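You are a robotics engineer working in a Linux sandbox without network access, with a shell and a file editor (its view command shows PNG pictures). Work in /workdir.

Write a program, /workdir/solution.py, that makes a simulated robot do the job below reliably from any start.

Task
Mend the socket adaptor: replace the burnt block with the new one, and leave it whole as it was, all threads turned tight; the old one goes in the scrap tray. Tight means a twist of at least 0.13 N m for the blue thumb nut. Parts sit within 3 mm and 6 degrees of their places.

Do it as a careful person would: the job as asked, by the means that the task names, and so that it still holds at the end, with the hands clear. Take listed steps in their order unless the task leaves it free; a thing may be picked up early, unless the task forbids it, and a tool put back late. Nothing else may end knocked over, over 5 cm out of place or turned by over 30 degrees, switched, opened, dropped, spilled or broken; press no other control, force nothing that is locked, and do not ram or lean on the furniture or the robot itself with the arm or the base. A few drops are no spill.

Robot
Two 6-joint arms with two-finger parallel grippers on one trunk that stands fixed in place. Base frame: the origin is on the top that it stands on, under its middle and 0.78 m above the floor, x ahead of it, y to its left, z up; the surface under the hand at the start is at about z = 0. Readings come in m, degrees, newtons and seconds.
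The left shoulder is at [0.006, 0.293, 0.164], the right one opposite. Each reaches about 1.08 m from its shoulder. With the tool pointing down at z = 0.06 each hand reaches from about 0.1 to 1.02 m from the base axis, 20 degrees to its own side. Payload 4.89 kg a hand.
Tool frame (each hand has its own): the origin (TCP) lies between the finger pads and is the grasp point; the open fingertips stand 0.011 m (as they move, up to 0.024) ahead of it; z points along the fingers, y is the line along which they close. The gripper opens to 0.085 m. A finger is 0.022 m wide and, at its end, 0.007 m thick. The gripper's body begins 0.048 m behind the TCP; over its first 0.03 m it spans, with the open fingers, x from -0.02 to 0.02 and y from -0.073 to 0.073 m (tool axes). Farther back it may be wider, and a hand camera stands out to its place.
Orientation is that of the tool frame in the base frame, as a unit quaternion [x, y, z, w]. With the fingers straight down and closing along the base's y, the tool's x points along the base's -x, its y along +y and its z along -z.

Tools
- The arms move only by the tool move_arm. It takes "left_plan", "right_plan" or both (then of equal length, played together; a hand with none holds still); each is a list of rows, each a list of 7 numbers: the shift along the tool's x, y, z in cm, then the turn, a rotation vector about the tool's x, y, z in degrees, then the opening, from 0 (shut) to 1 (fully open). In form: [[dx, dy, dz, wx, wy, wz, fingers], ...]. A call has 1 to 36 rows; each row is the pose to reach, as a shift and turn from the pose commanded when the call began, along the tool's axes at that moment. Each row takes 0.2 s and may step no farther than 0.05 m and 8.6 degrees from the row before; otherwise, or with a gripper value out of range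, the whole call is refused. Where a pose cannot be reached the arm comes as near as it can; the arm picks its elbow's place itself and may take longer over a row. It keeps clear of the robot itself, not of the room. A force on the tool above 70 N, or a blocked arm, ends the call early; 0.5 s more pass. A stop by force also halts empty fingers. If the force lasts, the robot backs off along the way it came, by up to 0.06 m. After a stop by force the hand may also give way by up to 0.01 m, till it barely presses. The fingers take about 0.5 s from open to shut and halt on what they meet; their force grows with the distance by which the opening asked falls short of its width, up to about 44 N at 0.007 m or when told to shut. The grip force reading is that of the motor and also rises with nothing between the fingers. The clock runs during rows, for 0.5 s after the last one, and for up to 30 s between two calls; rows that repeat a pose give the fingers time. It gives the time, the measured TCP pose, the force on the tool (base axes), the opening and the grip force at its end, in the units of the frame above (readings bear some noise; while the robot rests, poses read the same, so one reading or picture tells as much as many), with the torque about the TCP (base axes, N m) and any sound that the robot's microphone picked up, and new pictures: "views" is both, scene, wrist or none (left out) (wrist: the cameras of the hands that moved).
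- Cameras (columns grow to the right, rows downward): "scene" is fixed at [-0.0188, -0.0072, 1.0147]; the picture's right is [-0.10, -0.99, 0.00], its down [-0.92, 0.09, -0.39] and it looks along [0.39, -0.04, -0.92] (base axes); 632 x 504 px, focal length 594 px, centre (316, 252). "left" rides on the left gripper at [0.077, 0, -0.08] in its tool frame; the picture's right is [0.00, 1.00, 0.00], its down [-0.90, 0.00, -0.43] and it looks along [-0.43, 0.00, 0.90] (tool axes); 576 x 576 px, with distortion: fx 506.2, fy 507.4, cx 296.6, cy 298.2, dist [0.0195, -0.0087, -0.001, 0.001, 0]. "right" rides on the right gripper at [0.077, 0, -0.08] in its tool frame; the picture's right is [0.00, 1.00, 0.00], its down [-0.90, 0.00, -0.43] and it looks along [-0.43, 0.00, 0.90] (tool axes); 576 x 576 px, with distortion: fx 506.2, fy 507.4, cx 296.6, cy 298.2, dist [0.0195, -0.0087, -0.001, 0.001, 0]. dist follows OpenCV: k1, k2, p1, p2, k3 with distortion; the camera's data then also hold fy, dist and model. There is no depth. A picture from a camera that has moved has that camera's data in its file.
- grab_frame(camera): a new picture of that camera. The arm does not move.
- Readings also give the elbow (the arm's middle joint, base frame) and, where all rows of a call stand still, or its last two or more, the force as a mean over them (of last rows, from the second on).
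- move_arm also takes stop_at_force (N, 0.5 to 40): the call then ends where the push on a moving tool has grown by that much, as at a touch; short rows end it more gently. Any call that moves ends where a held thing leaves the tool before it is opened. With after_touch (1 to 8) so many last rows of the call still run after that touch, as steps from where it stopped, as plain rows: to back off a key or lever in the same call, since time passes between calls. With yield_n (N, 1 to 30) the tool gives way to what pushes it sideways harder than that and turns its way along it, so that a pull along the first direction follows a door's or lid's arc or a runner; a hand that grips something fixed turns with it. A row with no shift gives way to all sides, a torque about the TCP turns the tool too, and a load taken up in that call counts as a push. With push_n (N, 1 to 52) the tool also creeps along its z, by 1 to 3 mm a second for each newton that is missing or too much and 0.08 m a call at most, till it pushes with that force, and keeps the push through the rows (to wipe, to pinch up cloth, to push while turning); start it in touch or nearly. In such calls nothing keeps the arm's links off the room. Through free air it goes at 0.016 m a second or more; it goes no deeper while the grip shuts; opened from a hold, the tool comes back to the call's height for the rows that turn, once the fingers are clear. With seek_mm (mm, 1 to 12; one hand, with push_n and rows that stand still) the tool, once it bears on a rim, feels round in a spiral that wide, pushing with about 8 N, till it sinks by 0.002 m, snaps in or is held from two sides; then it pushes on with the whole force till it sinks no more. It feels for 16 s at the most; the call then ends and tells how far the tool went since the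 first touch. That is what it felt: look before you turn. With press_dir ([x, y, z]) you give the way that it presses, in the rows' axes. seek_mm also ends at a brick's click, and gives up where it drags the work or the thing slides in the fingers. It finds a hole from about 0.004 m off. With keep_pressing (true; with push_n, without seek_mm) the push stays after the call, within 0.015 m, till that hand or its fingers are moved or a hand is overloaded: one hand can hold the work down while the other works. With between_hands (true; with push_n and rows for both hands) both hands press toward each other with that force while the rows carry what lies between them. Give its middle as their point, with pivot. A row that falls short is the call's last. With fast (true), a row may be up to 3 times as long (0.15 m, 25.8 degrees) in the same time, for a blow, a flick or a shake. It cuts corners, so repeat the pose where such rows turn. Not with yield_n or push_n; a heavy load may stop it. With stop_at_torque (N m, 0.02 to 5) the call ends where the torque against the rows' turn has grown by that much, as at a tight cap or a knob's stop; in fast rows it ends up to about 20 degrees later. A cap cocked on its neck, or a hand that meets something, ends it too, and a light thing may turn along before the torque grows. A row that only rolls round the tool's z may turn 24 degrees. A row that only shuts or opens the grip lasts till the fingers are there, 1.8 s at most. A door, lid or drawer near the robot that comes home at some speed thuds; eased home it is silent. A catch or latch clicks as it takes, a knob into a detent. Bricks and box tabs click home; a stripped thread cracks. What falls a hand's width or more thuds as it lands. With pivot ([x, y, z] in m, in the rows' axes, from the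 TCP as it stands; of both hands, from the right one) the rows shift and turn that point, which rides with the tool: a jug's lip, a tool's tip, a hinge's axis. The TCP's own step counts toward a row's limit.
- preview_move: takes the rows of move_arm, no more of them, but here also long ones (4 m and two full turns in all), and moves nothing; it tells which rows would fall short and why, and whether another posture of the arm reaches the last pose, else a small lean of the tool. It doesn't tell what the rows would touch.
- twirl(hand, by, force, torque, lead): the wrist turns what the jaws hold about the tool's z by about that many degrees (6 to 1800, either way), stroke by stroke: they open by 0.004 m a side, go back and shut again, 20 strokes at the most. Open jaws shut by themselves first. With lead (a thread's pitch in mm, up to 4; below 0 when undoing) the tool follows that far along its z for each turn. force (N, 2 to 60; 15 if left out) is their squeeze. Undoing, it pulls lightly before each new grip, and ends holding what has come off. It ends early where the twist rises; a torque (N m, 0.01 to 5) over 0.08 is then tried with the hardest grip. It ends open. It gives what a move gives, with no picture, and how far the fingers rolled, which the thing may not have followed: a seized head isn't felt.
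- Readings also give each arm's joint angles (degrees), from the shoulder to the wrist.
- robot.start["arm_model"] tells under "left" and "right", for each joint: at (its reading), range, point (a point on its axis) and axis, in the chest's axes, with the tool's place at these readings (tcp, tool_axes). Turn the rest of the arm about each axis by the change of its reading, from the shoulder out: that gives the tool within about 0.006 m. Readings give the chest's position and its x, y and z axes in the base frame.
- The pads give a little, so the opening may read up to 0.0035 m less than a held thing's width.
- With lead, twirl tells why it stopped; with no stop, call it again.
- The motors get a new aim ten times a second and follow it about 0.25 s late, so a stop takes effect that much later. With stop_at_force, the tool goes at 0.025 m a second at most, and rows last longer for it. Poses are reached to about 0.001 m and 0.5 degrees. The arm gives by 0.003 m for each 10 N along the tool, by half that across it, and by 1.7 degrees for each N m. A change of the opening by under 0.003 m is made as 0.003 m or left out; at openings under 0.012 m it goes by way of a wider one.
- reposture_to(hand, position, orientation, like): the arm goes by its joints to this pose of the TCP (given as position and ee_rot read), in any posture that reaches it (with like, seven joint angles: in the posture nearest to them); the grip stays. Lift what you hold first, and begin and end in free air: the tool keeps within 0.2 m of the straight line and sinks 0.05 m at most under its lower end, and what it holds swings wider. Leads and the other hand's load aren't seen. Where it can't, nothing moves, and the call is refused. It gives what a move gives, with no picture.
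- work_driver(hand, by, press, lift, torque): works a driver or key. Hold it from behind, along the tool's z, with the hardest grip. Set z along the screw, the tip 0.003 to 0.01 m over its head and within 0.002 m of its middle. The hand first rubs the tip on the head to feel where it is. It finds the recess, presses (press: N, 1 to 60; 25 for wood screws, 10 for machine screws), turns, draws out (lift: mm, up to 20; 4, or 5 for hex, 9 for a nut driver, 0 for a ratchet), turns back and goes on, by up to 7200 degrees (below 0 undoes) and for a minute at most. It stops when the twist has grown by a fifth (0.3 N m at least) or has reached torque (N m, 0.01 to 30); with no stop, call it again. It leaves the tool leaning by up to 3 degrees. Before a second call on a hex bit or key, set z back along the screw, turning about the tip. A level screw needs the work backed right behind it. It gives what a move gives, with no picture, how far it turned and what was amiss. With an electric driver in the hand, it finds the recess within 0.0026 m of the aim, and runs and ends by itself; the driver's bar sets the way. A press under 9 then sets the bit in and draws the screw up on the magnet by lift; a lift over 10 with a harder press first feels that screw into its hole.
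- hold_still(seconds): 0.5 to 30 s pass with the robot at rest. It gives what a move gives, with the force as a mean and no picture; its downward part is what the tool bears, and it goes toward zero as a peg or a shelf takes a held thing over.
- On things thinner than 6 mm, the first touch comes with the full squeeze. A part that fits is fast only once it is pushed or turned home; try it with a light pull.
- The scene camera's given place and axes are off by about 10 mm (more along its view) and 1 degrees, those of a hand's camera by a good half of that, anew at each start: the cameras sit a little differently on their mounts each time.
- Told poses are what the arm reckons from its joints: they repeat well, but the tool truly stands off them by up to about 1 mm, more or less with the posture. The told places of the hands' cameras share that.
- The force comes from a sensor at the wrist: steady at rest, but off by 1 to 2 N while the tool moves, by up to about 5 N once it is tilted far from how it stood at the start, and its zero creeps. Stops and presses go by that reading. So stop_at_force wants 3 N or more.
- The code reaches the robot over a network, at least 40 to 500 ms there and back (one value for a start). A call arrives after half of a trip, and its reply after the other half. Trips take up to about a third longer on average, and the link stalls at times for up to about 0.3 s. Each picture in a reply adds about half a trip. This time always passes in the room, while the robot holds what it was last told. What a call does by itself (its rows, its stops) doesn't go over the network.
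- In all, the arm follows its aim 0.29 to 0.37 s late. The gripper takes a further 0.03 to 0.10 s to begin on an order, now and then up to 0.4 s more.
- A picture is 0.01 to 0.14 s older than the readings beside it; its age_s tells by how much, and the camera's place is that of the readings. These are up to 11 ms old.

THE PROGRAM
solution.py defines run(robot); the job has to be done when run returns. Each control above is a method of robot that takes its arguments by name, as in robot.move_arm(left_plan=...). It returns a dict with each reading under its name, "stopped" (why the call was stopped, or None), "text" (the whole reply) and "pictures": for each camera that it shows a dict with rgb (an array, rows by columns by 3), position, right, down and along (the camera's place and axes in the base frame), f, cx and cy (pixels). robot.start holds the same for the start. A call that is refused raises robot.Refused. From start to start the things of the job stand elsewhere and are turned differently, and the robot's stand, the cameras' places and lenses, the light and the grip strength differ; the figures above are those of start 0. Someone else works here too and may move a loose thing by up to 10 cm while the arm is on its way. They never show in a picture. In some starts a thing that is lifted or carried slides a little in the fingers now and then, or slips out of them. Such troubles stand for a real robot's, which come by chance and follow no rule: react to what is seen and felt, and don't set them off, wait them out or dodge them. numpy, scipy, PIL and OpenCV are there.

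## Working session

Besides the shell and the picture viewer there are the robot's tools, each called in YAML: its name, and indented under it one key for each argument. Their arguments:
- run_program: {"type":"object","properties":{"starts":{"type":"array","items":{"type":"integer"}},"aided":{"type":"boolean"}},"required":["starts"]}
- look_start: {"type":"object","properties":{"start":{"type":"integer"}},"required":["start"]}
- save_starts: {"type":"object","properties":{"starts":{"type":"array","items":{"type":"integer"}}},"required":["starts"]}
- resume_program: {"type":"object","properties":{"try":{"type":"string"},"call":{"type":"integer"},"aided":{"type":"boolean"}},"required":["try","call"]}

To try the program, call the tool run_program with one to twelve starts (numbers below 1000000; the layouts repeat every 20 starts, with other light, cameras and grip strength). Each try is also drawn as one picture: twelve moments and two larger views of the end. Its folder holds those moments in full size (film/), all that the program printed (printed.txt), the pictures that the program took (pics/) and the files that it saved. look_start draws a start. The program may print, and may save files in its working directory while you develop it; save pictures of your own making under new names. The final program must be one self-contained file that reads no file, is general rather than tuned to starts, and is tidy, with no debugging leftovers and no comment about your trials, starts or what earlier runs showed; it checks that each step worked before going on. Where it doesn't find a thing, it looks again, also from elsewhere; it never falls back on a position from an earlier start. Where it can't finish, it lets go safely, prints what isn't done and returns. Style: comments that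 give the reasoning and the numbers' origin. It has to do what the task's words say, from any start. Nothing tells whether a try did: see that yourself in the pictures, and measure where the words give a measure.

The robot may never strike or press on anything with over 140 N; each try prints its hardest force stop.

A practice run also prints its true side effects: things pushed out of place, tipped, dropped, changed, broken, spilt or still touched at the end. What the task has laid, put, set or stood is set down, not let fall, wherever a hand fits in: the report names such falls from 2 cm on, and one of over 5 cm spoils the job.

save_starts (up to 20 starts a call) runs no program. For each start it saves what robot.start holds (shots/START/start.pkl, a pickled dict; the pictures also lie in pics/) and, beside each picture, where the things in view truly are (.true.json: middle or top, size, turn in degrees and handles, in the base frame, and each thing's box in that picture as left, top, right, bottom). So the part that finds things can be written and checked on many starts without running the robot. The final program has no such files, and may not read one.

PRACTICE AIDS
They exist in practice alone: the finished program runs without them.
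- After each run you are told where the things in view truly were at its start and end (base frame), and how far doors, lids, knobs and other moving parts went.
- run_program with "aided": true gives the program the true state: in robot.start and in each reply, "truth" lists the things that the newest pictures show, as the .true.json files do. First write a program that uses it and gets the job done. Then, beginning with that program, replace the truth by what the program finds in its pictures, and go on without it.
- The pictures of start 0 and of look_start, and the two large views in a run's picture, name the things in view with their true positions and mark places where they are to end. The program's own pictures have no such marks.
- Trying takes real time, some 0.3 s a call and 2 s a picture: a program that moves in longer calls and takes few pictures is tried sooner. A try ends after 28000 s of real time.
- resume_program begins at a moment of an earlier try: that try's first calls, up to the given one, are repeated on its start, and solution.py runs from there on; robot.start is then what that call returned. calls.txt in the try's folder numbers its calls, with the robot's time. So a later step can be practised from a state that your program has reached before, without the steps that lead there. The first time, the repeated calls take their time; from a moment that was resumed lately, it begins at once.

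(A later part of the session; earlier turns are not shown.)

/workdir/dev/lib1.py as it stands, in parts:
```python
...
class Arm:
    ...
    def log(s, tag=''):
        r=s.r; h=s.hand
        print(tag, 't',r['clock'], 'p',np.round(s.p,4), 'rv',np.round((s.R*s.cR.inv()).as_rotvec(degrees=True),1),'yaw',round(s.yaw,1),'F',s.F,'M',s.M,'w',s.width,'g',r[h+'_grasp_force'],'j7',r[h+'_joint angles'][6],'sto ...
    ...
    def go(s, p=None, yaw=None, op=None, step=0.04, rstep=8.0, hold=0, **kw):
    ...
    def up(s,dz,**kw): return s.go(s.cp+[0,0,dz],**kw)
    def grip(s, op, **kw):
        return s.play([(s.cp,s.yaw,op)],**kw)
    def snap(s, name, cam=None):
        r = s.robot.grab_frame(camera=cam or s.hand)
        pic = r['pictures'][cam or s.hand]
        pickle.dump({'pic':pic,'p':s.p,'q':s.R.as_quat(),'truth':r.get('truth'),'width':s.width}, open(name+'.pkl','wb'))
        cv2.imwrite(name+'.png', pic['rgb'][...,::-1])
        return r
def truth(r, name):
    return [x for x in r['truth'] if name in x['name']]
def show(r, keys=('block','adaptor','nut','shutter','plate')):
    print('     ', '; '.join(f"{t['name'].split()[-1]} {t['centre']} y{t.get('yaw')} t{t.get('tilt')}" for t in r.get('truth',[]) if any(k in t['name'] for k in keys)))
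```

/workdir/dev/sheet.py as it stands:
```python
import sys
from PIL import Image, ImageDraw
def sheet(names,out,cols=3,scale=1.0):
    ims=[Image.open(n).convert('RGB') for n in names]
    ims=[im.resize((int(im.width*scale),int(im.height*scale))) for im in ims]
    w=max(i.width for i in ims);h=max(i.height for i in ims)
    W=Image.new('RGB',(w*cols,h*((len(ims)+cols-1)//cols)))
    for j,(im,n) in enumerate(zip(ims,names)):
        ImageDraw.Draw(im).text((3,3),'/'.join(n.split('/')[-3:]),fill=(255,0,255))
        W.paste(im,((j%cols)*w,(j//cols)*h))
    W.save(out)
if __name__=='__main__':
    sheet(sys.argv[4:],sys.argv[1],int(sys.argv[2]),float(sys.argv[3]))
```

View /tmp/s0.png

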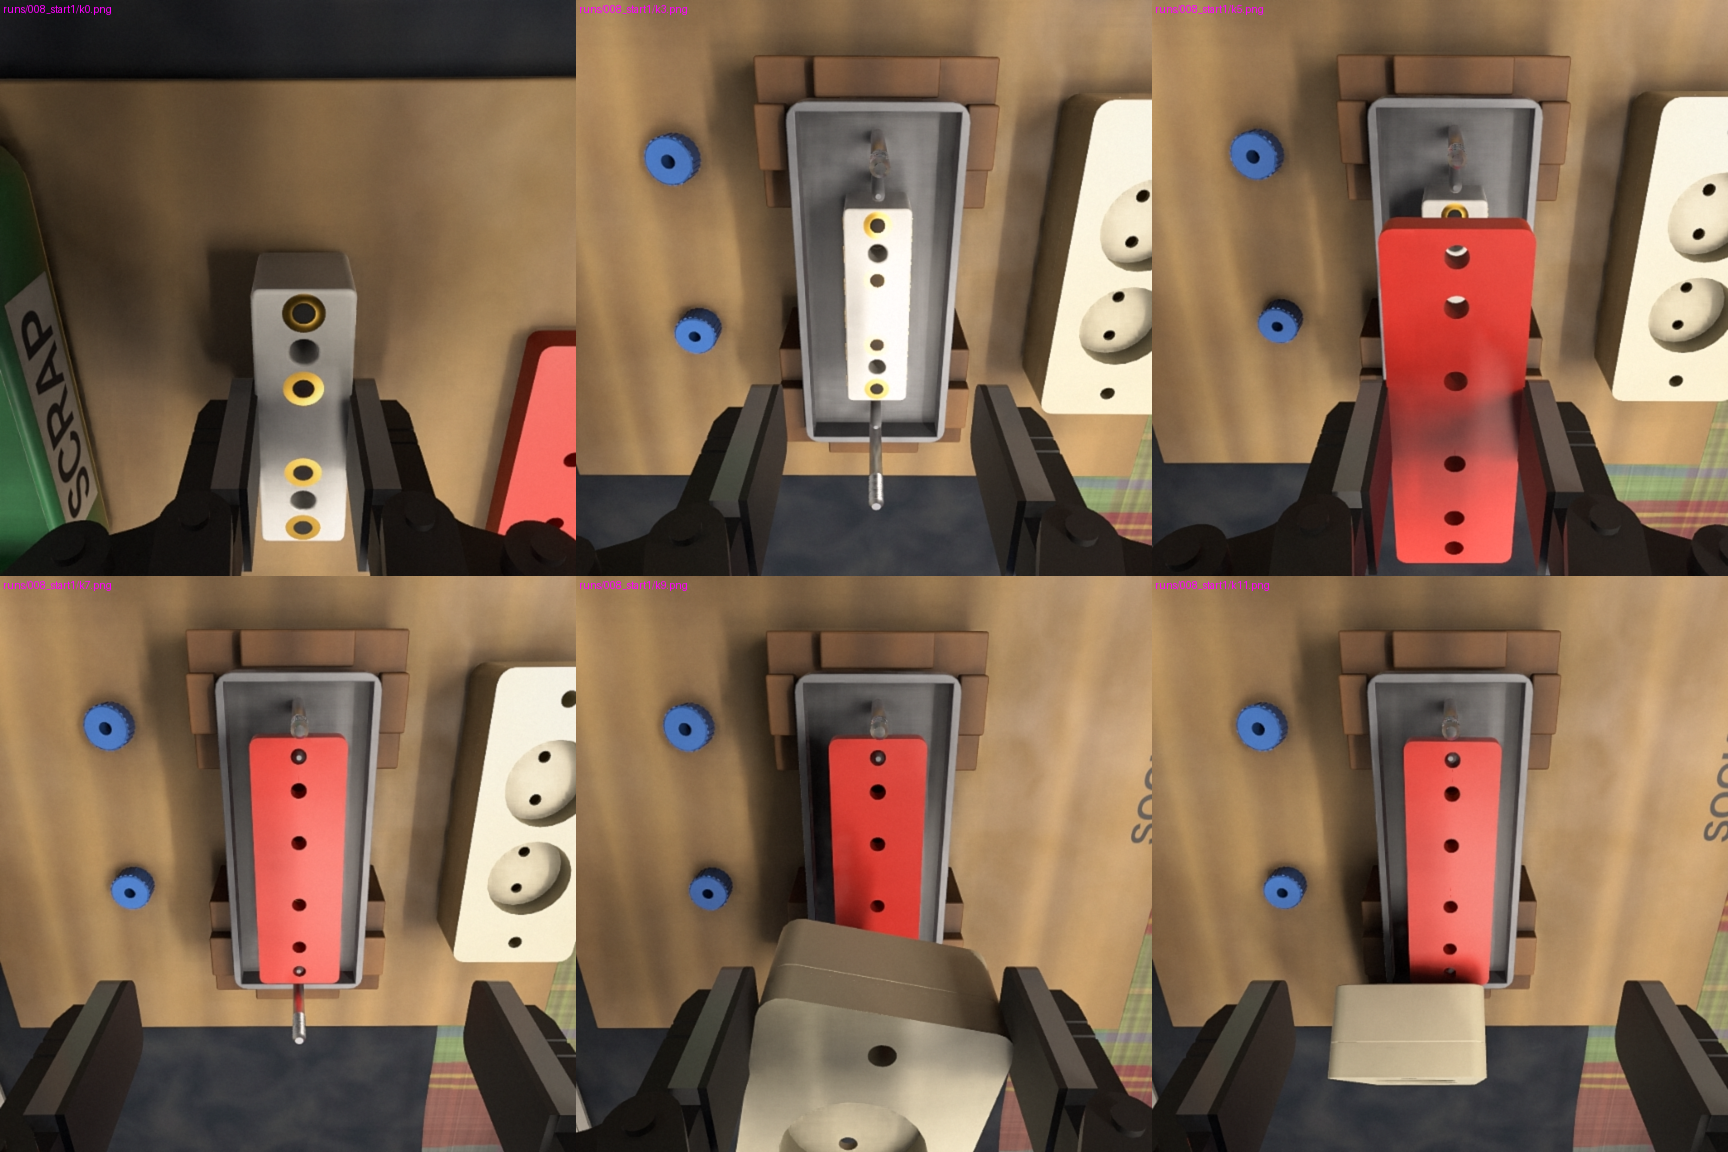

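```bash
cd /workdir; R=runs/008_start1; python3 dev/sheet.py /tmp/s0.png 3 1 $R/k7.png $R/k8.png $R/k12.png; grep -n "" $R/calls.txt | sed -n 268,290p; python3 -c "
import pickle
for k in ['k6','k7','k8','k9']:
    d=pickle.load(open('$R/'+k+'.pkl','rb'))
    print(k,[(t['name'],t['centre'],t['yaw']) for t in d['truth'] if 'cover' in t['name']])
"
```

```text
268:268 410.6 s move_arm
269:269 412.1 s move_arm
270:270 413.1 s move_arm
271:271 414.4 s move_arm
272:272 416.4 s move_arm
273:273 418.1 s move_arm
274:274 418.1 s grab_frame
275:275 419.4 s move_arm
276:276 419.4 s grab_frame
277:277 420.9 s move_arm
278:278 422.8 s move_arm
279:279 424.6 s move_arm
280:280 424.7 s grab_frame
281:281 426.3 s move_arm
282:282 427.7 s move_arm
283:283 427.8 s grab_frame
284:284 429.2 s move_arm
285:285 432.1 s move_arm
286:286 433.4 s move_arm
287:287 434.8 s move_arm
288:288 437.6 s move_arm
289:289 439.0 s move_arm
290:290 440.4 s move_arm
k6 [('socket adaptor cover', [0.229, 0.041, 0.026], -90.0)]
k7 [('socket adaptor cover', [0.229, 0.041, 0.026], -90.0)]
k8 [('socket adaptor cover', [0.24, 0.102, 0.026], -102.0)]
k9 [('socket adaptor cover', [0.346, 0.1, 0.148], -102.0)]
```

View /tmp/s0.png

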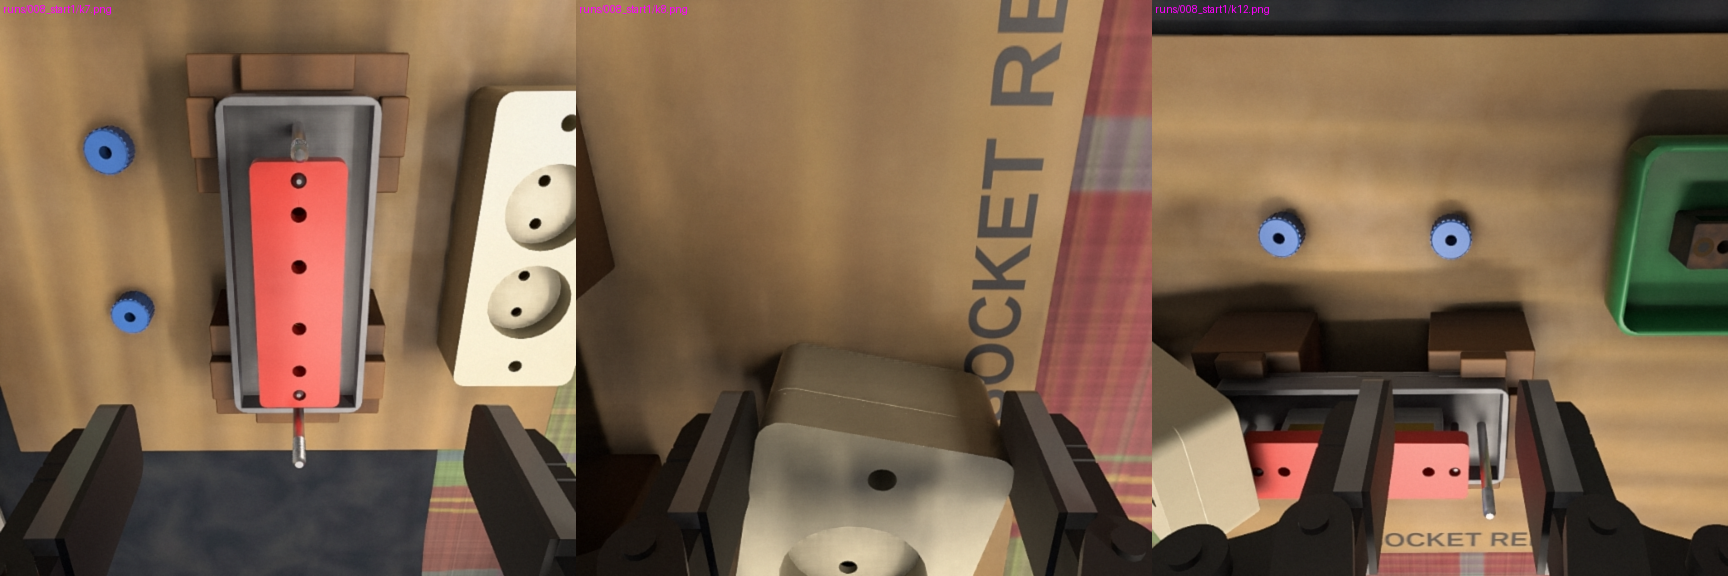

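```bash
cd /workdir && cat > dev/e8.py <<'EOF'
def probe(A,c,zhi,zlo,offs,tag,key,yaw=90):
    for dx,dy,dyaw in offs:
        A.go([c[0]+dx/1000,c[1]+dy/1000,zhi],yaw+dyaw,hold=2)
        p0=A.p.copy()
        A.go([c[0]+dx/1000,c[1]+dy/1000,zlo],stop_at_force=5,step=0.003)
        print(tag,(dx,dy,dyaw),'from',np.round(p0,4),'to',np.round(A.p,4),'F',A.F,'M',A.M,'stop',bool(A.r['stopped']))
        show(A.r,key) if 'truth' in A.r else None
        A.go([A.cp[0],A.cp[1],zhi],step=0.01)
def run(robot):
    A = Arm(robot,'right'); A.log('start')
    c=[0.229,0.041,0]; yaw=90
    for z in (0.17,0.12,0.08):
        A.go([c[0],c[1],z],yaw); r=A.snap('j0_%d'%(z*100)); t=truth(r,'cover')[0]; c=t['centre']; yaw=t['yaw']+180; print(z,t)
    A.go([c[0],c[1],0.08],yaw)
    A.go([c[0],c[1],0.045],hold=2); A.grip(0.0); A.log('grip cover'); show(A.snap('j1'))
    A.go([c[0],c[1],0.17]); A.go([0.335,0.0405,0.17],90); show(A.snap('j2'))
    offs=[(0,0,0),(1,0,0),(2,0,0),(3,0,0),(-2,0,0),(0,1.5,0),(0,3,0),(0,-2,0),(0,0,2)]
    probe(A,[0.335,0.0405],0.147,0.095,offs,'cover',('cover','base'))
    A.go([0.335,0.0405,0.147],90,hold=2); A.go([0.335,0.0405,0.095],stop_at_force=5,step=0.003); A.log('cover in')
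    A.grip(0.9); show(A.snap('j3'))
    A.go([0.3345,0.04,0.17]); A.snap('j4')
    c=[0.419,-0.001]
    for z in (0.17,0.12,0.08):
        A.go([c[0],c[1],z],180,op=0.36); r=A.snap('j5_%d'%(z*100)); t=min(truth(r,'nut'),key=lambda t:np.hypot(t['centre'][0]-c[0],t['centre'][1]-c[1])); c=t['centre']; print(z,t)
    A.go([c[0],c[1],0.0345],hold=2); A.log(); A.grip(0.0); A.log('grip nut'); show(A.snap('j6'))
    A.go([c[0],c[1],0.15]); A.go([0.335,-0.0155,0.15]); r=A.snap('j7'); show(r)
    b=truth(r,'base')[0]['centre']; s=[b[0],b[1]-0.056]
    offs=[(0,0,0),(1,0,0),(2,0,0),(3,0,0),(-2,0,0),(0,1.5,0),(0,3,0),(0,-2,0)]
    probe(A,s,0.138,0.12,offs,'nut',('nut','base'),yaw=180)
    A.go([s[0],s[1],0.138],205,hold=2); A.go([s[0],s[1],0.12],stop_at_force=5,step=0.003); A.log('nut on')
EOF
cat dev/lib1.py dev/e8.py > solution.py
```

```text
(no output)
```

resume_program:
  try: "008_start1"
  call: 275
  aided: true

```text
start 1: the program ran to its end; ended at 548 s after 84 calls; force stops 1, the hardest at 82 N; side effects: adaptor nut is still touched; picture: runs/009_start1/film.png
truly, at the start (base frame, m): new block middle [0.315, -0.145, 0.02], turned -90.0 degrees; socket adaptor cover middle [0.335, 0.04, 0.079], turned -90.0 degrees; blue thumb nut middle [0.335, 0.096, 0.102], turned -90.0 degrees; blue thumb nut middle [0.335, -0.016, 0.102], turned -90.0 degrees; scrap tray top [0.42, -0.145, 0.013], turned -90.0 degrees; spray head middle [0.624, -0.415, 0.111], turned 152.0 degrees; leaflet middle [0.63, 0.15, 0.133], turned -90.0 degrees; heat dial middle [0.674, -0.214, 0.101], turned to 0.0 degrees (shut 0.0, open 270.0); red iron middle [0.692, -0.171, 0.129], turned 150.0 degrees; spray trigger middle [0.657, -0.433, 0.162], turned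 to -0.0 degrees (shut 0.0, open 20.0); scrap tray middle [0.42, -0.145, 0.023], turned -90.0 degrees; purple spray bottle middle [0.621, -0.414, 0.081], turned 152.0 degrees; socket adaptor base middle [0.335, 0.04, 0.06], turned -90.0 degrees; socket repair board middle [0.345, -0.02, 0.028], turned -90.0 degrees
truly, at the end (base frame, m): new block middle [0.335, 0.04, 0.064], turned -90.0 degrees; red guard plate middle [0.336, 0.04, 0.079], turned -90.0 degrees; socket adaptor cover middle [0.255, 0.097, 0.026], turned -91.0 degrees; blue thumb nut middle [0.42, 0.08, 0.015], turned -69.0 degrees; blue thumb nut middle [0.335, -0.016, 0.111], turned -42.0 degrees; burnt block middle [0.42, -0.145, 0.024], turned -90.0 degrees; scrap tray top [0.42, -0.145, 0.013], turned -90.0 degrees; socket adaptor base middle [0.335, 0.04, 0.06], turned -90.0 degrees; socket repair board middle [0.345, -0.02, 0.028], turned -90.0 degrees; scrap tray middle [0.42, -0.145, 0.023], turned -90.0 degrees; leaflet middle [0.63, 0.15, 0.133], turned -90.0 degrees; heat dial middle [0.674, -0.214, 0.101], turned to 0.0 degrees (shut 0.0, open 270.0); red iron middle [0.692, -0.171, 0.129], turned 150.0 degrees
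truly, parts that move: heat dial turns from 0 (shut) to 270 (open) degrees: 0 at the start, 0 to 0 on the way, 0 at the end; spray trigger turns from 0 (shut) to 20 (open) degrees: -0 at the start, -0 to -0 on the way, -0 at the end; left brass key turns from -60 (shut) to 60 (open) degrees: -60 at the start, -60 to -60 on the way, -60 at the end; right brass key turns from -60 (shut) to 60 (open) degrees: -60 at the start, -60 to -60 on the way, -60 at the end
90.0 t0; plate [0.335, 0.041, 0.079] y-90.0 t0; cover [0.255, 0.097, 0.026] y-91.0 t0; nut [0.42, 0.08, 0.015] y-69.0 t0; nut [0.335, -0.015, 0.131] y-67.0 t0; block [0.42, -0.145, 0.024] y-90.0 t0; base [0.335, 0.041, 0.06] y-90.0 t0
nut (0, 0, 0) from [ 0.335  -0.0146  0.138 ] to [ 0.3353 -0.0147  0.131 ] F [-0.6 -0.8  0.8] M [ 0.03 -0.11 -0.02] stop True
      nut [0.42, 0.08, 0.015] y-69.0 t0; nut [0.335, -0.015, 0.111] y-67.0 t0; base [0.335, 0.041, 0.06] y-90.0 t0
nut (1, 0, 0) from [ 0.3353 -0.0156  0.1379] to [ 0.3354 -0.0152  0.1307] F [-0.6 -0.3  0.6] M [ 0.03 -0.06 -0.01] stop True
      nut [0.42, 0.08, 0.015] y-69.0 t0; nut [0.335, -0.015, 0.111] y-67.0 t0; base [0.335, 0.041, 0.06] y-90.0 t0
nut (2, 0, 0) from [ 0.3375 -0.0145  0.1375] to [ 0.3377 -0.0144  0.1324] F [-0.1 -0.4  0.5] M [ 0.03 -0.05 -0.01] stop True
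      nut [0.42, 0.08, 0.015] y-69.0 t0; nut [0.338, -0.014, 0.113] y-68.0 t0; base [0.335, 0.041, 0.06] y-90.0 t0
nut (3, 0, 0) from [ 0.3372 -0.0159  0.1379] to [ 0.3375 -0.0157  0.1321] F [-0.4 -0.2  0.8] M [ 0.03 -0.07 -0.02] stop True
      nut [0.42, 0.08, 0.015] y-69.0 t0; nut [0.337, -0.016, 0.113] y-67.0 t0; base [0.335, 0.041, 0.06] y-90.0 t0
nut (-2, 0, 0) from [ 0.3332 -0.0145  0.1385] to [ 0.3336 -0.0145  0.1308] F [-0.4 -0.7  0.4] M [ 0.04 -0.1  -0.01] stop True
      nut [0.42, 0.08, 0.015] y-69.0 t0; nut [0.334, -0.015, 0.112] y-68.0 t0; base [0.335, 0.041, 0.06] y-90.0 t0
nut (0, 1.5, 0) from [ 0.3346 -0.014   0.1382] to [ 0.3348 -0.0142  0.1313] F [ 0.  -0.7  0.7] M [ 0.01 -0.01  0.  ] stop True
      nut [0.42, 0.08, 0.015] y-69.0 t0; nut [0.335, -0.014, 0.112] y-68.0 t0; base [0.335, 0.041, 0.06] y-90.0 t0
nut (0, 3, 0) from [ 0.3346 -0.0118  0.1381] to [ 0.3347 -0.0119  0.1324] F [-0.1  0.   0.9] M [ 0.   -0.02 -0.01] stop True
      nut [0.42, 0.08, 0.015] y-69.0 t0; nut [0.335, -0.012, 0.113] y-67.0 t0; base [0.335, 0.041, 0.06] y-90.0 t0
nut (0, -2, 0) from [ 0.335  -0.0169  0.1383] to [ 0.335  -0.0166  0.1309] F [-0.5  0.   0.6] M [ 0.02 -0.06 -0.03] stop True
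      nut [0.42, 0.08, 0.015] y-69.0 t0; nut [0.335, -0.017, 0.111] y-68.0 t0; base [0.335, 0.04, 0.06] y-90.0 t0
nut on t 547.6 p [ 0.3352 -0.0155  0.1305] rv [0. 0. 0.] yaw 205.2 F [-0.3 -0.5  0.3] M [ 0.06 -0.05 -0.03] w 0.0176 g 45.2 j7 -165.3 stop stopped in row 5 (right hand): the force on the tool changed by as much as was asked; the commanded pose now lies on the row's line, as far along as the tool got ['stops so far: 1, the hardest at 82 N']
```

```bash
cd /workdir; R=runs/009_start1; cat $R/printed.txt | cut -c1-300; tail -2 $R/calls.txt
```

```text
start t 419.4 p [0.3342 0.0398 0.1695] rv [0. 0. 0.] yaw 89.9 F [-0.4 -0.3  0.1] M [ 0.06 -0.04 -0.02] w 0.0771 g 0.0 j7 -45.3 stop None 
0.17 {'name': 'socket adaptor cover', 'centre': [0.229, 0.041, 0.026], 'size': [0.135, 0.058, 0.033], 'yaw': -90.0, 'tilt': 0, 'foot_top_z': [0.009, 0.042]}
0.12 {'name': 'socket adaptor cover', 'centre': [0.229, 0.041, 0.026], 'size': [0.135, 0.058, 0.033], 'yaw': -90.0, 'tilt': 0, 'foot_top_z': [0.009, 0.042]}
0.08 {'name': 'socket adaptor cover', 'centre': [0.255, 0.097, 0.026], 'size': [0.135, 0.058, 0.033], 'yaw': -91.0, 'tilt': 0, 'foot_top_z': [0.009, 0.042]}
grip cover t 427.7 p [0.2669 0.0971 0.0732] rv [0. 0. 0.] yaw 88.3 F [-1.   0.1  0.3] M [-0.02 -0.13  0.  ] w 0.0518 g 0.6 j7 -31.7 stop stopped in row 1 (right hand): the force on the tool passed its limit at 82 N (the readings are from after the stop); the commanded pose is now the measured one ['
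      block [0.335, 0.04, 0.064] y-90.0 t0; plate [0.335, 0.04, 0.079] y-90.0 t0; cover [0.255, 0.097, 0.026] y-91.0 t0; nut [0.42, 0.08, 0.015] y-69.0 t0; nut [0.419, -0.001, 0.015] y-67.0 t0; block [0.42, -0.145, 0.024] y-90.0 t0; base [0.334, 0.04, 0.06] y-90.0 t0
      block [0.335, 0.04, 0.064] y-90.0 t0; plate [0.335, 0.04, 0.079] y-90.0 t0; cover [0.255, 0.097, 0.026] y-91.0 t0; nut [0.42, 0.08, 0.015] y-69.0 t0; nut [0.419, -0.001, 0.015] y-67.0 t0; block [0.42, -0.145, 0.024] y-90.0 t0; base [0.334, 0.04, 0.06] y-90.0 t0
cover (0, 0, 0) from [0.3374 0.0406 0.1469] to [0.3371 0.0403 0.1069] F [-0.6 -0.4  1. ] M [ 0.07 -0.08 -0.01] stop True
      cover [0.255, 0.097, 0.026] y-91.0 t0; base [0.334, 0.041, 0.06] y-90.0 t0
cover (1, 0, 0) from [0.3354 0.041  0.1463] to [0.3356 0.0411 0.1065] F [-0.7 -0.3  1.2] M [ 0.04 -0.1  -0.01] stop True
      cover [0.255, 0.097, 0.026] y-91.0 t0; base [0.334, 0.041, 0.06] y-90.0 t0
cover (2, 0, 0) from [0.3366 0.0401 0.1474] to [0.337  0.0402 0.1068] F [-0.7 -0.4  1.6] M [ 0.06 -0.12  0.02] stop True
      cover [0.255, 0.097, 0.026] y-91.0 t0; base [0.335, 0.041, 0.06] y-90.0 t0
cover (3, 0, 0) from [0.3378 0.0404 0.1463] to [0.3378 0.0405 0.1065] F [-0.7 -0.3  1.1] M [ 0.04 -0.11 -0.01] stop True
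      cover [0.255, 0.097, 0.026] y-91.0 t0; base [0.335, 0.041, 0.06] y-90.0 t0
cover (-2, 0, 0) from [0.333  0.0409 0.147 ] to [0.333  0.0408 0.1066] F [-0.5  0.   1.1] M [ 0.03 -0.1   0.02] stop True
      cover [0.255, 0.097, 0.026] y-91.0 t0; base [0.335, 0.041, 0.06] y-90.0 t0
cover (0, 1.5, 0) from [0.3354 0.0413 0.1469] to [0.3356 0.0415 0.1065] F [-0.4 -0.2  1. ] M [ 0.03 -0.07  0.  ] stop True
      cover [0.255, 0.097, 0.026] y-91.0 t0; base [0.335, 0.041, 0.06] y-90.0 t0
cover (0, 3, 0) from [0.334  0.0431 0.1467] to [0.3349 0.0437 0.1065] F [-0.2 -0.3  0.9] M [ 0.03 -0.03  0.  ] stop True
      cover [0.255, 0.097, 0.026] y-91.0 t0; base [0.335, 0.041, 0.06] y-90.0 t0
cover (0, -2, 0) from [0.3339 0.0385 0.1467] to [0.3343 0.0383 0.1066] F [-0.3  0.   1.1] M [ 0.03 -0.06 -0.01] stop True
      cover [0.255, 0.097, 0.026] y-91.0 t0; base [0.335, 0.041, 0.06] y-90.0 t0
cover (0, 0, 2) from [0.3346 0.0405 0.1465] to [0.3349 0.0409 0.1067] F [-0.5 -0.1  1.3] M [ 0.02 -0.07 -0.01] stop True
      cover [0.255, 0.097, 0.026] y-91.0 t0; base [0.335, 0.041, 0.06] y-90.0 t0
cover in t 498.6 p [0.3353 0.0402 0.1066] rv [0. 0. 0.] yaw 89.8 F [-0.5 -0.2  1.2] M [ 0.   -0.07 -0.03] w 0.0 g 33.7 j7 -45.3 stop stopped in row 16 (right hand): the force on the tool changed by as much as was asked; the commanded pose now lies on the row's line, as far along as the tool got ['st
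      block [0.335, 0.04, 0.064] y-90.0 t0; plate [0.335, 0.041, 0.079] y-90.0 t0; cover [0.255, 0.097, 0.026] y-91.0 t0; nut [0.42, 0.08, 0.015] y-69.0 t0; nut [0.419, -0.001, 0.015] y-67.0 t0; block [0.42, -0.145, 0.024] y-90.0 t0; base [0.335, 0.041, 0.06] y-90.0 t0
0.17 {'name': 'blue thumb nut', 'centre': [0.419, -0.001, 0.015], 'size': [0.019, 0.019, 0.012], 'yaw': -67.0, 'tilt': 0, 'foot_top_z': [0.009, 0.021]}
0.12 {'name': 'blue thumb nut', 'centre': [0.419, -0.001, 0.015], 'size': [0.019, 0.019, 0.012], 'yaw': -67.0, 'tilt': 0, 'foot_top_z': [0.009, 0.021]}
0.08 {'name': 'blue thumb nut', 'centre': [0.419, -0.001, 0.015], 'size': [0.019, 0.019, 0.012], 'yaw': -67.0, 'tilt': 0, 'foot_top_z': [0.009, 0.021]}
 t 508.6 p [ 4.189e-01 -4.000e-04  3.450e-02] rv [0.  0.1 0.2] yaw 180.0 F [-0.7  0.   0.2] M [-0.02 -0.1  -0.01] w 0.0304 g 0.2 j7 -144.8 stop None ['stops so far: 1, the hardest at 82 N']
grip nut t 509.8 p [ 4.189e-01 -4.000e-04  3.450e-02] rv [0.1 0.1 0.2] yaw 180.0 F [-0.6 -0.1  0.7] M [-0.01 -0.08  0.01] w 0.0176 g 45.1 j7 -144.8 stop None ['stops so far: 1, the hardest at 82 N']
      block [0.335, 0.04, 0.064] y-90.0 t0; plate [0.335, 0.041, 0.079] y-90.0 t0; cover [0.255, 0.097, 0.026] y-91.0 t0; nut [0.42, 0.08, 0.015] y-69.0 t0; nut [0.419, 0.0, 0.015] y-67.0 t0; block [0.42, -0.145, 0.024] y-90.0 t0; base [0.335, 0.041, 0.06] y-90.0 t0
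      block [0.335, 0.04, 0.064] y-90.0 t0; plate [0.335, 0.041, 0.079] y-90.0 t0; cover [0.255, 0.097, 0.026] y-91.0 t0; nut [0.42, 0.08, 0.015] y-69.0 t0; nut [0.335, -0.015, 0.131] y-67.0 t0; block [0.42, -0.145, 0.024] y-90.0 t0; base [0.335, 0.041, 0.06] y-90.0 t0
nut (0, 0, 0) from [ 0.335  -0.0146  0.138 ] to [ 0.3353 -0.0147  0.131 ] F [-0.6 -0.8  0.8] M [ 0.03 -0.11 -0.02] stop True
      nut [0.42, 0.08, 0.015] y-69.0 t0; nut [0.335, -0.015, 0.111] y-67.0 t0; base [0.335, 0.041, 0.06] y-90.0 t0
nut (1, 0, 0) from [ 0.3353 -0.0156  0.1379] to [ 0.3354 -0.0152  0.1307] F [-0.6 -0.3  0.6] M [ 0.03 -0.06 -0.01] stop True
      nut [0.42, 0.08, 0.015] y-69.0 t0; nut [0.335, -0.015, 0.111] y-67.0 t0; base [0.335, 0.041, 0.06] y-90.0 t0
nut (2, 0, 0) from [ 0.3375 -0.0145  0.1375] to [ 0.3377 -0.0144  0.1324] F [-0.1 -0.4  0.5] M [ 0.03 -0.05 -0.01] stop True
      nut [0.42, 0.08, 0.015] y-69.0 t0; nut [0.338, -0.014, 0.113] y-68.0 t0; base [0.335, 0.041, 0.06] y-90.0 t0
nut (3, 0, 0) from [ 0.3372 -0.0159  0.1379] to [ 0.3375 -0.0157  0.1321] F [-0.4 -0.2  0.8] M [ 0.03 -0.07 -0.02] stop True
      nut [0.42, 0.08, 0.015] y-69.0 t0; nut [0.337, -0.016, 0.113] y-67.0 t0; base [0.335, 0.041, 0.06] y-90.0 t0
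nut (-2, 0, 0) from [ 0.3332 -0.0145  0.1385] to [ 0.3336 -0.0145  0.1308] F [-0.4 -0.7  0.4] M [ 0.04 -0.1  -0.01] stop True
      nut [0.42, 0.08, 0.015] y-69.0 t0; nut [0.334, -0.015, 0.112] y-68.0 t0; base [0.335, 0.041, 0.06] y-90.0 t0
nut (0, 1.5, 0) from [ 0.3346 -0.014   0.1382] to [ 0.3348 -0.0142  0.1313] F [ 0.  -0.7  0.7] M [ 0.01 -0.01  0.  ] stop True
      nut [0.42, 0.08, 0.015] y-69.0 t0; nut [0.335, -0.014, 0.112] y-68.0 t0; base [0.335, 0.041, 0.06] y-90.0 t0
nut (0, 3, 0) from [ 0.3346 -0.0118  0.1381] to [ 0.3347 -0.0119  0.1324] F [-0.1  0.   0.9] M [ 0.   -0.02 -0.01] stop True
      nut [0.42, 0.08, 0.015] y-69.0 t0; nut [0.335, -0.012, 0.113] y-67.0 t0; base [0.335, 0.041, 0.06] y-90.0 t0
nut (0, -2, 0) from [ 0.335  -0.0169  0.1383] to [ 0.335  -0.0166  0.1309] F [-0.5  0.   0.6] M [ 0.02 -0.06 -0.03] stop True
      nut [0.42, 0.08, 0.015] y-69.0 t0; nut [0.335, -0.017, 0.111] y-68.0 t0; base [0.335, 0.04, 0.06] y-90.0 t0
nut on t 547.6 p [ 0.3352 -0.0155  0.1305] rv [0. 0. 0.] yaw 205.2 F [-0.3 -0.5  0.3] M [ 0.06 -0.05 -0.03] w 0.0176 g 45.2 j7 -165.3 stop stopped in row 5 (right hand): the force on the tool changed by as much as was asked; the commanded pose now lies on the row's line, as far along as the tool got
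358 545.9 s move_arm
359 547.6 s move_arm
```

```bash
cd /workdir && cat > dev/e9.py <<'EOF'
def probe(A,c,zhi,zlo,offs,tag,key,yaw=90):
    for dx,dy,dyaw in offs:
        A.go([c[0]+dx/1000,c[1]+dy/1000,zhi],yaw+dyaw,hold=2)
        p0=A.p.copy()
        A.go([c[0]+dx/1000,c[1]+dy/1000,zlo],stop_at_force=5,step=0.003)
        print(tag,(dx,dy,dyaw),'from',np.round(p0,4),'to',np.round(A.p,4),'F',A.F,'M',A.M,'stop',bool(A.r['stopped']))
        show(A.r,key) if 'truth' in A.r else None
        A.go([A.cp[0],A.cp[1],zhi],step=0.01)
def run(robot):
    A = Arm(robot,'right'); A.log('start')
    c=[0.229,0.041,0]; yaw=90
    for z in (0.17,0.12,0.08):
        A.go([c[0],c[1],z],yaw); r=A.snap('j0_%d'%(z*100)); t=truth(r,'cover')[0]; c=t['centre']; yaw=t['yaw']+180; print(z,t)
    A.up(0.07)
    # test: grip the bridge between the wells, yaw 0
    A.go([c[0],c[1],0.15],yaw-90,op=0.33); A.snap('j1a')
    A.go([c[0],c[1],0.075]); A.go([c[0],c[1],0.05],stop_at_force=4,step=0.003); A.log('well bottom'); A.up(0.002)
    A.grip(0.0); A.log('bridge'); show(A.snap('j1b'))
    A.up(0.006,hold=3); A.log('lifted'); show(A.snap('j1c'))
    A.go([0.225,0.05,A.cp[2]],0,step=0.01); A.up(-0.01,stop_at_force=4,step=0.003); A.grip(0.33); A.up(0.03)
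    r=A.snap('j1d'); show(r); t=truth(r,'cover')[0]; c=t['centre']; yaw=t['yaw']+180
    A.go([c[0],c[1],0.15]); A.go(yaw=yaw,op=0.85)
    A.go([c[0],c[1],0.07]); A.go([c[0],c[1],0.048],stop_at_force=5,step=0.005); A.grip(0.0); A.log('grip cover'); show(A.snap('j1'))
    A.go([c[0],c[1],0.17]); A.go([0.335,0.0405,0.17],90); show(A.snap('j2'))
    offs=[(0,0,0),(1,0,0),(2,0,0),(-2,0,0),(0,1.5,0),(0,3,0),(0,-2,0),(0,0,2)]
    probe(A,[0.335,0.0405],0.15,0.097,offs,'cover',('cover','base'))
    A.go([0.335,0.0405,0.15],90,hold=2); A.go([0.335,0.0405,0.097],stop_at_force=5,step=0.003); A.log('cover in')
    A.grip(0.9); show(A.snap('j3'))
    A.go([0.3345,0.04,0.17]); A.snap('j4')
    c=[0.419,-0.001]
    for z in (0.17,0.08):
        A.go([c[0],c[1],z],180,op=0.36); r=A.snap('j5_%d'%(z*100)); t=min(truth(r,'nut'),key=lambda t:np.hypot(t['centre'][0]-c[0],t['centre'][1]-c[1])); c=t['centre']; print(z,t)
    A.go([c[0],c[1],0.0345],hold=2); A.log(); A.grip(0.0); A.log('grip nut'); show(A.snap('j6'))
    A.go([c[0],c[1],0.15]); A.go([0.335,-0.0155,0.15]); r=A.snap('j7'); show(r)
    b=truth(r,'base')[0]['centre']; s=[b[0],b[1]-0.056]
    offs=[(0,0,0),(3,0,0)]
    probe(A,s,0.138,0.12,offs,'nut',('nut','base'),yaw=180)
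    A.go([s[0],s[1],0.138],205,hold=2); A.go([s[0],s[1],0.12],stop_at_force=5,step=0.003); A.log('nut on')
EOF
cat dev/lib1.py dev/e9.py > solution.py
```

```text
(no output)
```

resume_program:
  try: "008_start1"
  call: 275
  aided: true

```text
start 1: the program ran to its end; ended at 536 s after 78 calls; force stops 0; side effects: adaptor nut is still touched; picture: runs/010_start1/film.png
truly, at the start (base frame, m): new block middle [0.315, -0.145, 0.02], turned -90.0 degrees; socket adaptor cover middle [0.335, 0.04, 0.079], turned -90.0 degrees; blue thumb nut middle [0.335, 0.096, 0.102], turned -90.0 degrees; blue thumb nut middle [0.335, -0.016, 0.102], turned -90.0 degrees; scrap tray top [0.42, -0.145, 0.013], turned -90.0 degrees; spray head middle [0.624, -0.415, 0.111], turned 152.0 degrees; leaflet middle [0.63, 0.15, 0.133], turned -90.0 degrees; heat dial middle [0.674, -0.214, 0.101], turned to 0.0 degrees (shut 0.0, open 270.0); red iron middle [0.692, -0.171, 0.129], turned 150.0 degrees; spray trigger middle [0.657, -0.433, 0.162], turned to -0.0 degrees (shut 0.0, open 20.0); scrap tray middle [0.42, -0.145, 0.023], turned -90.0 degrees; purple spray bottle middle [0.621, -0.414, 0.081], turned 152.0 degrees; socket adaptor base middle [0.335, 0.04, 0.06], turned -90.0 degrees; socket repair board middle [0.345, -0.02, 0.028], turned -90.0 degrees
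truly, at the end (base frame, m): red guard plate middle [0.336, 0.04, 0.079], turned -90.0 degrees; socket adaptor cover middle [0.336, 0.04, 0.08], turned -90.0 degrees; blue thumb nut middle [0.42, 0.08, 0.015], turned -69.0 degrees; blue thumb nut middle [0.337, -0.016, 0.112], turned -43.0 degrees; burnt block middle [0.42, -0.145, 0.024], turned -90.0 degrees; scrap tray top [0.42, -0.145, 0.013], turned -90.0 degrees; socket adaptor base middle [0.336, 0.04, 0.06], turned -90.0 degrees; socket repair board middle [0.345, -0.02, 0.028], turned -90.0 degrees; scrap tray middle [0.42, -0.145, 0.023], turned -90.0 degrees; leaflet middle [0.63, 0.15, 0.133], turned -90.0 degrees; heat dial middle [0.674, -0.214, 0.101], turned to 0.0 degrees (shut 0.0, open 270.0); red iron middle [0.692, -0.171, 0.129], turned 150.0 degrees
truly, parts that move: heat dial turns from 0 (shut) to 270 (open) degrees: 0 at the start, 0 to 0 on the way, 0 at the end; spray trigger turns from 0 (shut) to 20 (open) degrees: -0 at the start, -0 to -0 on the way, -0 at the end
041, 0.06] y-90.0 t0
cover in t 511.4 p [0.3357 0.0405 0.1022] rv [0. 0. 0.] yaw 90.0 F [-0.2  0.1  0.6] M [-0.01 -0.04  0.01] w 0.0579 g 44.3 j7 -45.3 stop stopped in row 18 (right hand): the force on the tool changed by as much as was asked; the commanded pose now lies on the row's line, as far along as the tool got 
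      block [0.336, 0.04, 0.064] y-90.0 t0; plate [0.336, 0.04, 0.079] y-90.0 t0; cover [0.336, 0.04, 0.08] y-90.0 t0; nut [0.42, 0.08, 0.015] y-69.0 t0; nut [0.419, -0.001, 0.015] y-68.0 t0; block [0.42, -0.145, 0.024] y-90.0 t0; base [0.336, 0.04, 0.06] y-90.0 t0
0.17 {'name': 'blue thumb nut', 'centre': [0.419, -0.001, 0.015], 'size': [0.019, 0.019, 0.012], 'yaw': -68.0, 'tilt': 0, 'foot_top_z': [0.009, 0.021]}
0.08 {'name': 'blue thumb nut', 'centre': [0.419, -0.001, 0.015], 'size': [0.019, 0.019, 0.012], 'yaw': -68.0, 'tilt': 0, 'foot_top_z': [0.009, 0.021]}
 t 520.8 p [ 0.4184 -0.0013  0.0347] rv [-0.2 -0.1 -0.2] yaw 180.0 F [-0.6 -0.2  0.6] M [ 0.02 -0.08 -0.01] w 0.0301 g 0.0 j7 -144.3 stop None 
grip nut t 521.9 p [ 0.4184 -0.0013  0.0348] rv [-0.2 -0.1  0.3] yaw 180.0 F [-0.3 -0.3  0.4] M [ 0.03 -0.03 -0.01] w 0.0176 g 44.6 j7 -144.8 stop None 
      block [0.336, 0.04, 0.064] y-90.0 t0; plate [0.336, 0.04, 0.079] y-90.0 t0; cover [0.336, 0.04, 0.08] y-90.0 t0; nut [0.42, 0.08, 0.015] y-69.0 t0; nut [0.419, -0.001, 0.015] y-67.0 t0; block [0.42, -0.145, 0.024] y-90.0 t0; base [0.336, 0.04, 0.06] y-90.0 t0
      block [0.336, 0.04, 0.064] y-90.0 t0; plate [0.336, 0.04, 0.079] y-90.0 t0; cover [0.336, 0.04, 0.08] y-90.0 t0; nut [0.42, 0.08, 0.015] y-69.0 t0; nut [0.335, -0.015, 0.131] y-67.0 t0; block [0.42, -0.145, 0.024] y-90.0 t0; base [0.336, 0.04, 0.06] y-90.0 t0
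nut (0, 0, 0) from [ 0.3357 -0.0156  0.1383] to [ 0.3359 -0.0157  0.1307] F [-0.2 -0.6  0.1] M [ 0.06 -0.03 -0.02] stop True
      nut [0.42, 0.08, 0.015] y-69.0 t0; nut [0.336, -0.016, 0.111] y-67.0 t0; base [0.336, 0.04, 0.06] y-90.0 t0
nut (3, 0, 0) from [ 0.3384 -0.0164  0.1382] to [ 0.3385 -0.0164  0.1328] F [-0.5  0.1  0.4] M [-0.01 -0.09 -0.01] stop True
      nut [0.42, 0.08, 0.015] y-69.0 t0; nut [0.339, -0.016, 0.113] y-68.0 t0; base [0.336, 0.04, 0.06] y-90.0 t0
nut on t 536.2 p [ 0.3363 -0.016   0.1315] rv [0. 0. 0.] yaw 205.1 F [-0.7  0.2  0.8] M [ 0.03 -0.05  0.  ] w 0.0176 g 44.7 j7 -165.4 stop stopped in row 5 (right hand): the force on the tool changed by as much as was asked; the commanded pose now lies on the row's line, as far along as the tool got
```

```bash
cd /workdir; R=runs/010_start1; cat $R/printed.txt | cut -c1-260; tail -2 $R/calls.txt; python3 dev/sheet.py /tmp/s0.png 3 1 $R/j1a.png $R/j1c.png $R/j1.png $R/j2.png $R/j4.png $R/j7.png
```

```text
start t 419.4 p [0.3342 0.0398 0.1695] rv [0. 0. 0.] yaw 89.9 F [-0.4 -0.3  0.1] M [ 0.06 -0.04 -0.02] w 0.0771 g 0.0 j7 -45.3 stop None 
0.17 {'name': 'socket adaptor cover', 'centre': [0.229, 0.041, 0.026], 'size': [0.135, 0.058, 0.033], 'yaw': -90.0, 'tilt': 0, 'foot_top_z': [0.009, 0.042]}
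0.12 {'name': 'socket adaptor cover', 'centre': [0.229, 0.041, 0.026], 'size': [0.135, 0.058, 0.033], 'yaw': -90.0, 'tilt': 0, 'foot_top_z': [0.009, 0.042]}
0.08 {'name': 'socket adaptor cover', 'centre': [0.255, 0.097, 0.026], 'size': [0.135, 0.058, 0.033], 'yaw': -91.0, 'tilt': 0, 'foot_top_z': [0.009, 0.042]}
well bottom t 431.3 p [0.2558 0.0968 0.0553] rv [0. 0. 0.] yaw -0.8 F [-0.7 -0.1  1.2] M [ 0.   -0.08  0.  ] w 0.0282 g 0.0 j7 56.1 stop stopped in row 9 (right hand): the force on the tool changed by as much as was asked; the commanded pose now lies on the ro
bridge t 433.4 p [0.2558 0.0967 0.0576] rv [ 0.1 -0.1  0. ] yaw -0.8 F [-0.6 -0.3  0. ] M [ 0.06 -0.08 -0.01] w 0.0064 g 44.2 j7 56.0 stop None 
      block [0.335, 0.04, 0.064] y-90.0 t0; plate [0.335, 0.04, 0.079] y-90.0 t0; cover [0.255, 0.097, 0.026] y-91.0 t0; nut [0.42, 0.08, 0.015] y-69.0 t0; nut [0.419, -0.001, 0.015] y-67.0 t0; block [0.42, -0.145, 0.024] y-90.0 t0; base [0.335, 0.041, 0.06] y
lifted t 435.1 p [0.2557 0.0965 0.0636] rv [ 0.1 -0.1  0. ] yaw -0.8 F [-0.2 -0.4 -0.5] M [ 0.05 -0.05 -0.01] w 0.0064 g 44.0 j7 56.0 stop None 
      block [0.335, 0.04, 0.064] y-90.0 t0; plate [0.335, 0.04, 0.079] y-90.0 t0; cover [0.255, 0.097, 0.032] y-91.0 t0; nut [0.42, 0.08, 0.015] y-69.0 t0; nut [0.419, -0.001, 0.015] y-67.0 t0; block [0.42, -0.145, 0.024] y-90.0 t0; base [0.335, 0.041, 0.06] y
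      block [0.335, 0.04, 0.064] y-90.0 t0; plate [0.335, 0.04, 0.079] y-90.0 t0; cover [0.224, 0.05, 0.026] y-90.0 t0; nut [0.42, 0.08, 0.015] y-69.0 t0; nut [0.419, -0.001, 0.015] y-67.0 t0; block [0.42, -0.145, 0.024] y-90.0 t0; base [0.335, 0.041, 0.06] y-
grip cover t 450.8 p [0.2243 0.0503 0.0483] rv [-0.1 -0.1 -0. ] yaw 90.0 F [-1.2 -0.6  1.2] M [-0.02 -0.16 -0.02] w 0.0579 g 44.6 j7 -34.8 stop None 
      block [0.335, 0.04, 0.064] y-90.0 t0; plate [0.335, 0.04, 0.079] y-90.0 t0; cover [0.225, 0.049, 0.026] y-90.0 t0; nut [0.42, 0.08, 0.015] y-69.0 t0; nut [0.419, -0.001, 0.015] y-67.0 t0; block [0.42, -0.145, 0.024] y-90.0 t0; base [0.335, 0.041, 0.06] y
      block [0.335, 0.04, 0.064] y-90.0 t0; plate [0.335, 0.04, 0.079] y-90.0 t0; cover [0.335, 0.04, 0.147] y-90.0 t0; nut [0.42, 0.08, 0.015] y-69.0 t0; nut [0.419, -0.001, 0.015] y-67.0 t0; block [0.42, -0.145, 0.024] y-90.0 t0; base [0.335, 0.041, 0.06] y-
cover (0, 0, 0) from [0.3348 0.041  0.1502] to [0.3358 0.0412 0.1021] F [-0.6  0.   0.8] M [ 0.01 -0.15 -0.01] stop True
      cover [0.336, 0.041, 0.08] y-90.0 t0; base [0.335, 0.041, 0.06] y-90.0 t0
cover (1, 0, 0) from [0.3357 0.0397 0.15  ] to [0.3358 0.0401 0.1023] F [-0.9 -0.6  1.2] M [ 0.06 -0.12  0.  ] stop True
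      cover [0.336, 0.04, 0.08] y-90.0 t0; base [0.335, 0.04, 0.06] y-90.0 t0
cover (2, 0, 0) from [0.3363 0.0404 0.15  ] to [0.3365 0.0407 0.1022] F [-0.8 -0.1  1. ] M [-0.03 -0.08  0.02] stop True
      cover [0.337, 0.04, 0.08] y-90.0 t0; base [0.336, 0.04, 0.06] y-90.0 t0
cover (-2, 0, 0) from [0.3331 0.0403 0.1498] to [0.3334 0.0404 0.1253] F [-0.1 -0.3  1.4] M [ 0.03 -0.06  0.  ] stop True
      cover [0.333, 0.04, 0.103] y-90.0 t0; base [0.336, 0.04, 0.06] y-90.0 t0
cover (0, 1.5, 0) from [0.3349 0.0421 0.1495] to [0.3348 0.0421 0.1025] F [-0.4  0.   1.1] M [-0.05 -0.02  0.  ] stop True
      cover [0.335, 0.041, 0.08] y-90.0 t0; base [0.336, 0.04, 0.06] y-90.0 t0
cover (0, 3, 0) from [0.3354 0.0428 0.1496] to [0.3354 0.0424 0.1241] F [-0.5 -0.6 -0.5] M [-0.01 -0.09 -0.02] stop True
      cover [0.335, 0.042, 0.102] y-90.0 t0; base [0.336, 0.041, 0.06] y-90.0 t0
cover (0, -2, 0) from [0.3346 0.0386 0.1501] to [0.3346 0.0388 0.1251] F [-0.7  0.   1.2] M [ 0.01 -0.11 -0.01] stop True
      cover [0.335, 0.038, 0.103] y-90.0 t0; base [0.336, 0.041, 0.06] y-90.0 t0
cover (0, 0, 2) from [0.3353 0.04   0.1496] to [0.3349 0.0408 0.1247] F [-1.  -0.8  0.9] M [ 0.11 -0.09 -0.07] stop True
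      cover [0.335, 0.041, 0.102] y-88.0 t1; base [0.336, 0.041, 0.06] y-90.0 t0
cover in t 511.4 p [0.3357 0.0405 0.1022] rv [0. 0. 0.] yaw 90.0 F [-0.2  0.1  0.6] M [-0.01 -0.04  0.01] w 0.0579 g 44.3 j7 -45.3 stop stopped in row 18 (right hand): the force on the tool changed by as much as was asked; the commanded pose now lies on the ro
      block [0.336, 0.04, 0.064] y-90.0 t0; plate [0.336, 0.04, 0.079] y-90.0 t0; cover [0.336, 0.04, 0.08] y-90.0 t0; nut [0.42, 0.08, 0.015] y-69.0 t0; nut [0.419, -0.001, 0.015] y-68.0 t0; block [0.42, -0.145, 0.024] y-90.0 t0; base [0.336, 0.04, 0.06] y-90
0.17 {'name': 'blue thumb nut', 'centre': [0.419, -0.001, 0.015], 'size': [0.019, 0.019, 0.012], 'yaw': -68.0, 'tilt': 0, 'foot_top_z': [0.009, 0.021]}
0.08 {'name': 'blue thumb nut', 'centre': [0.419, -0.001, 0.015], 'size': [0.019, 0.019, 0.012], 'yaw': -68.0, 'tilt': 0, 'foot_top_z': [0.009, 0.021]}
 t 520.8 p [ 0.4184 -0.0013  0.0347] rv [-0.2 -0.1 -0.2] yaw 180.0 F [-0.6 -0.2  0.6] M [ 0.02 -0.08 -0.01] w 0.0301 g 0.0 j7 -144.3 stop None 
grip nut t 521.9 p [ 0.4184 -0.0013  0.0348] rv [-0.2 -0.1  0.3] yaw 180.0 F [-0.3 -0.3  0.4] M [ 0.03 -0.03 -0.01] w 0.0176 g 44.6 j7 -144.8 stop None 
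      block [0.336, 0.04, 0.064] y-90.0 t0; plate [0.336, 0.04, 0.079] y-90.0 t0; cover [0.336, 0.04, 0.08] y-90.0 t0; nut [0.42, 0.08, 0.015] y-69.0 t0; nut [0.419, -0.001, 0.015] y-67.0 t0; block [0.42, -0.145, 0.024] y-90.0 t0; base [0.336, 0.04, 0.06] y-90
      block [0.336, 0.04, 0.064] y-90.0 t0; plate [0.336, 0.04, 0.079] y-90.0 t0; cover [0.336, 0.04, 0.08] y-90.0 t0; nut [0.42, 0.08, 0.015] y-69.0 t0; nut [0.335, -0.015, 0.131] y-67.0 t0; block [0.42, -0.145, 0.024] y-90.0 t0; base [0.336, 0.04, 0.06] y-90
nut (0, 0, 0) from [ 0.3357 -0.0156  0.1383] to [ 0.3359 -0.0157  0.1307] F [-0.2 -0.6  0.1] M [ 0.06 -0.03 -0.02] stop True
      nut [0.42, 0.08, 0.015] y-69.0 t0; nut [0.336, -0.016, 0.111] y-67.0 t0; base [0.336, 0.04, 0.06] y-90.0 t0
nut (3, 0, 0) from [ 0.3384 -0.0164  0.1382] to [ 0.3385 -0.0164  0.1328] F [-0.5  0.1  0.4] M [-0.01 -0.09 -0.01] stop True
      nut [0.42, 0.08, 0.015] y-69.0 t0; nut [0.339, -0.016, 0.113] y-68.0 t0; base [0.336, 0.04, 0.06] y-90.0 t0
nut on t 536.2 p [ 0.3363 -0.016   0.1315] rv [0. 0. 0.] yaw 205.1 F [-0.7  0.2  0.8] M [ 0.03 -0.05  0.  ] w 0.0176 g 44.7 j7 -165.4 stop stopped in row 5 (right hand): the force on the tool changed by as much as was asked; the commanded pose now lies on the 
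352 534.6 s move_arm
353 536.2 s move_arm
```

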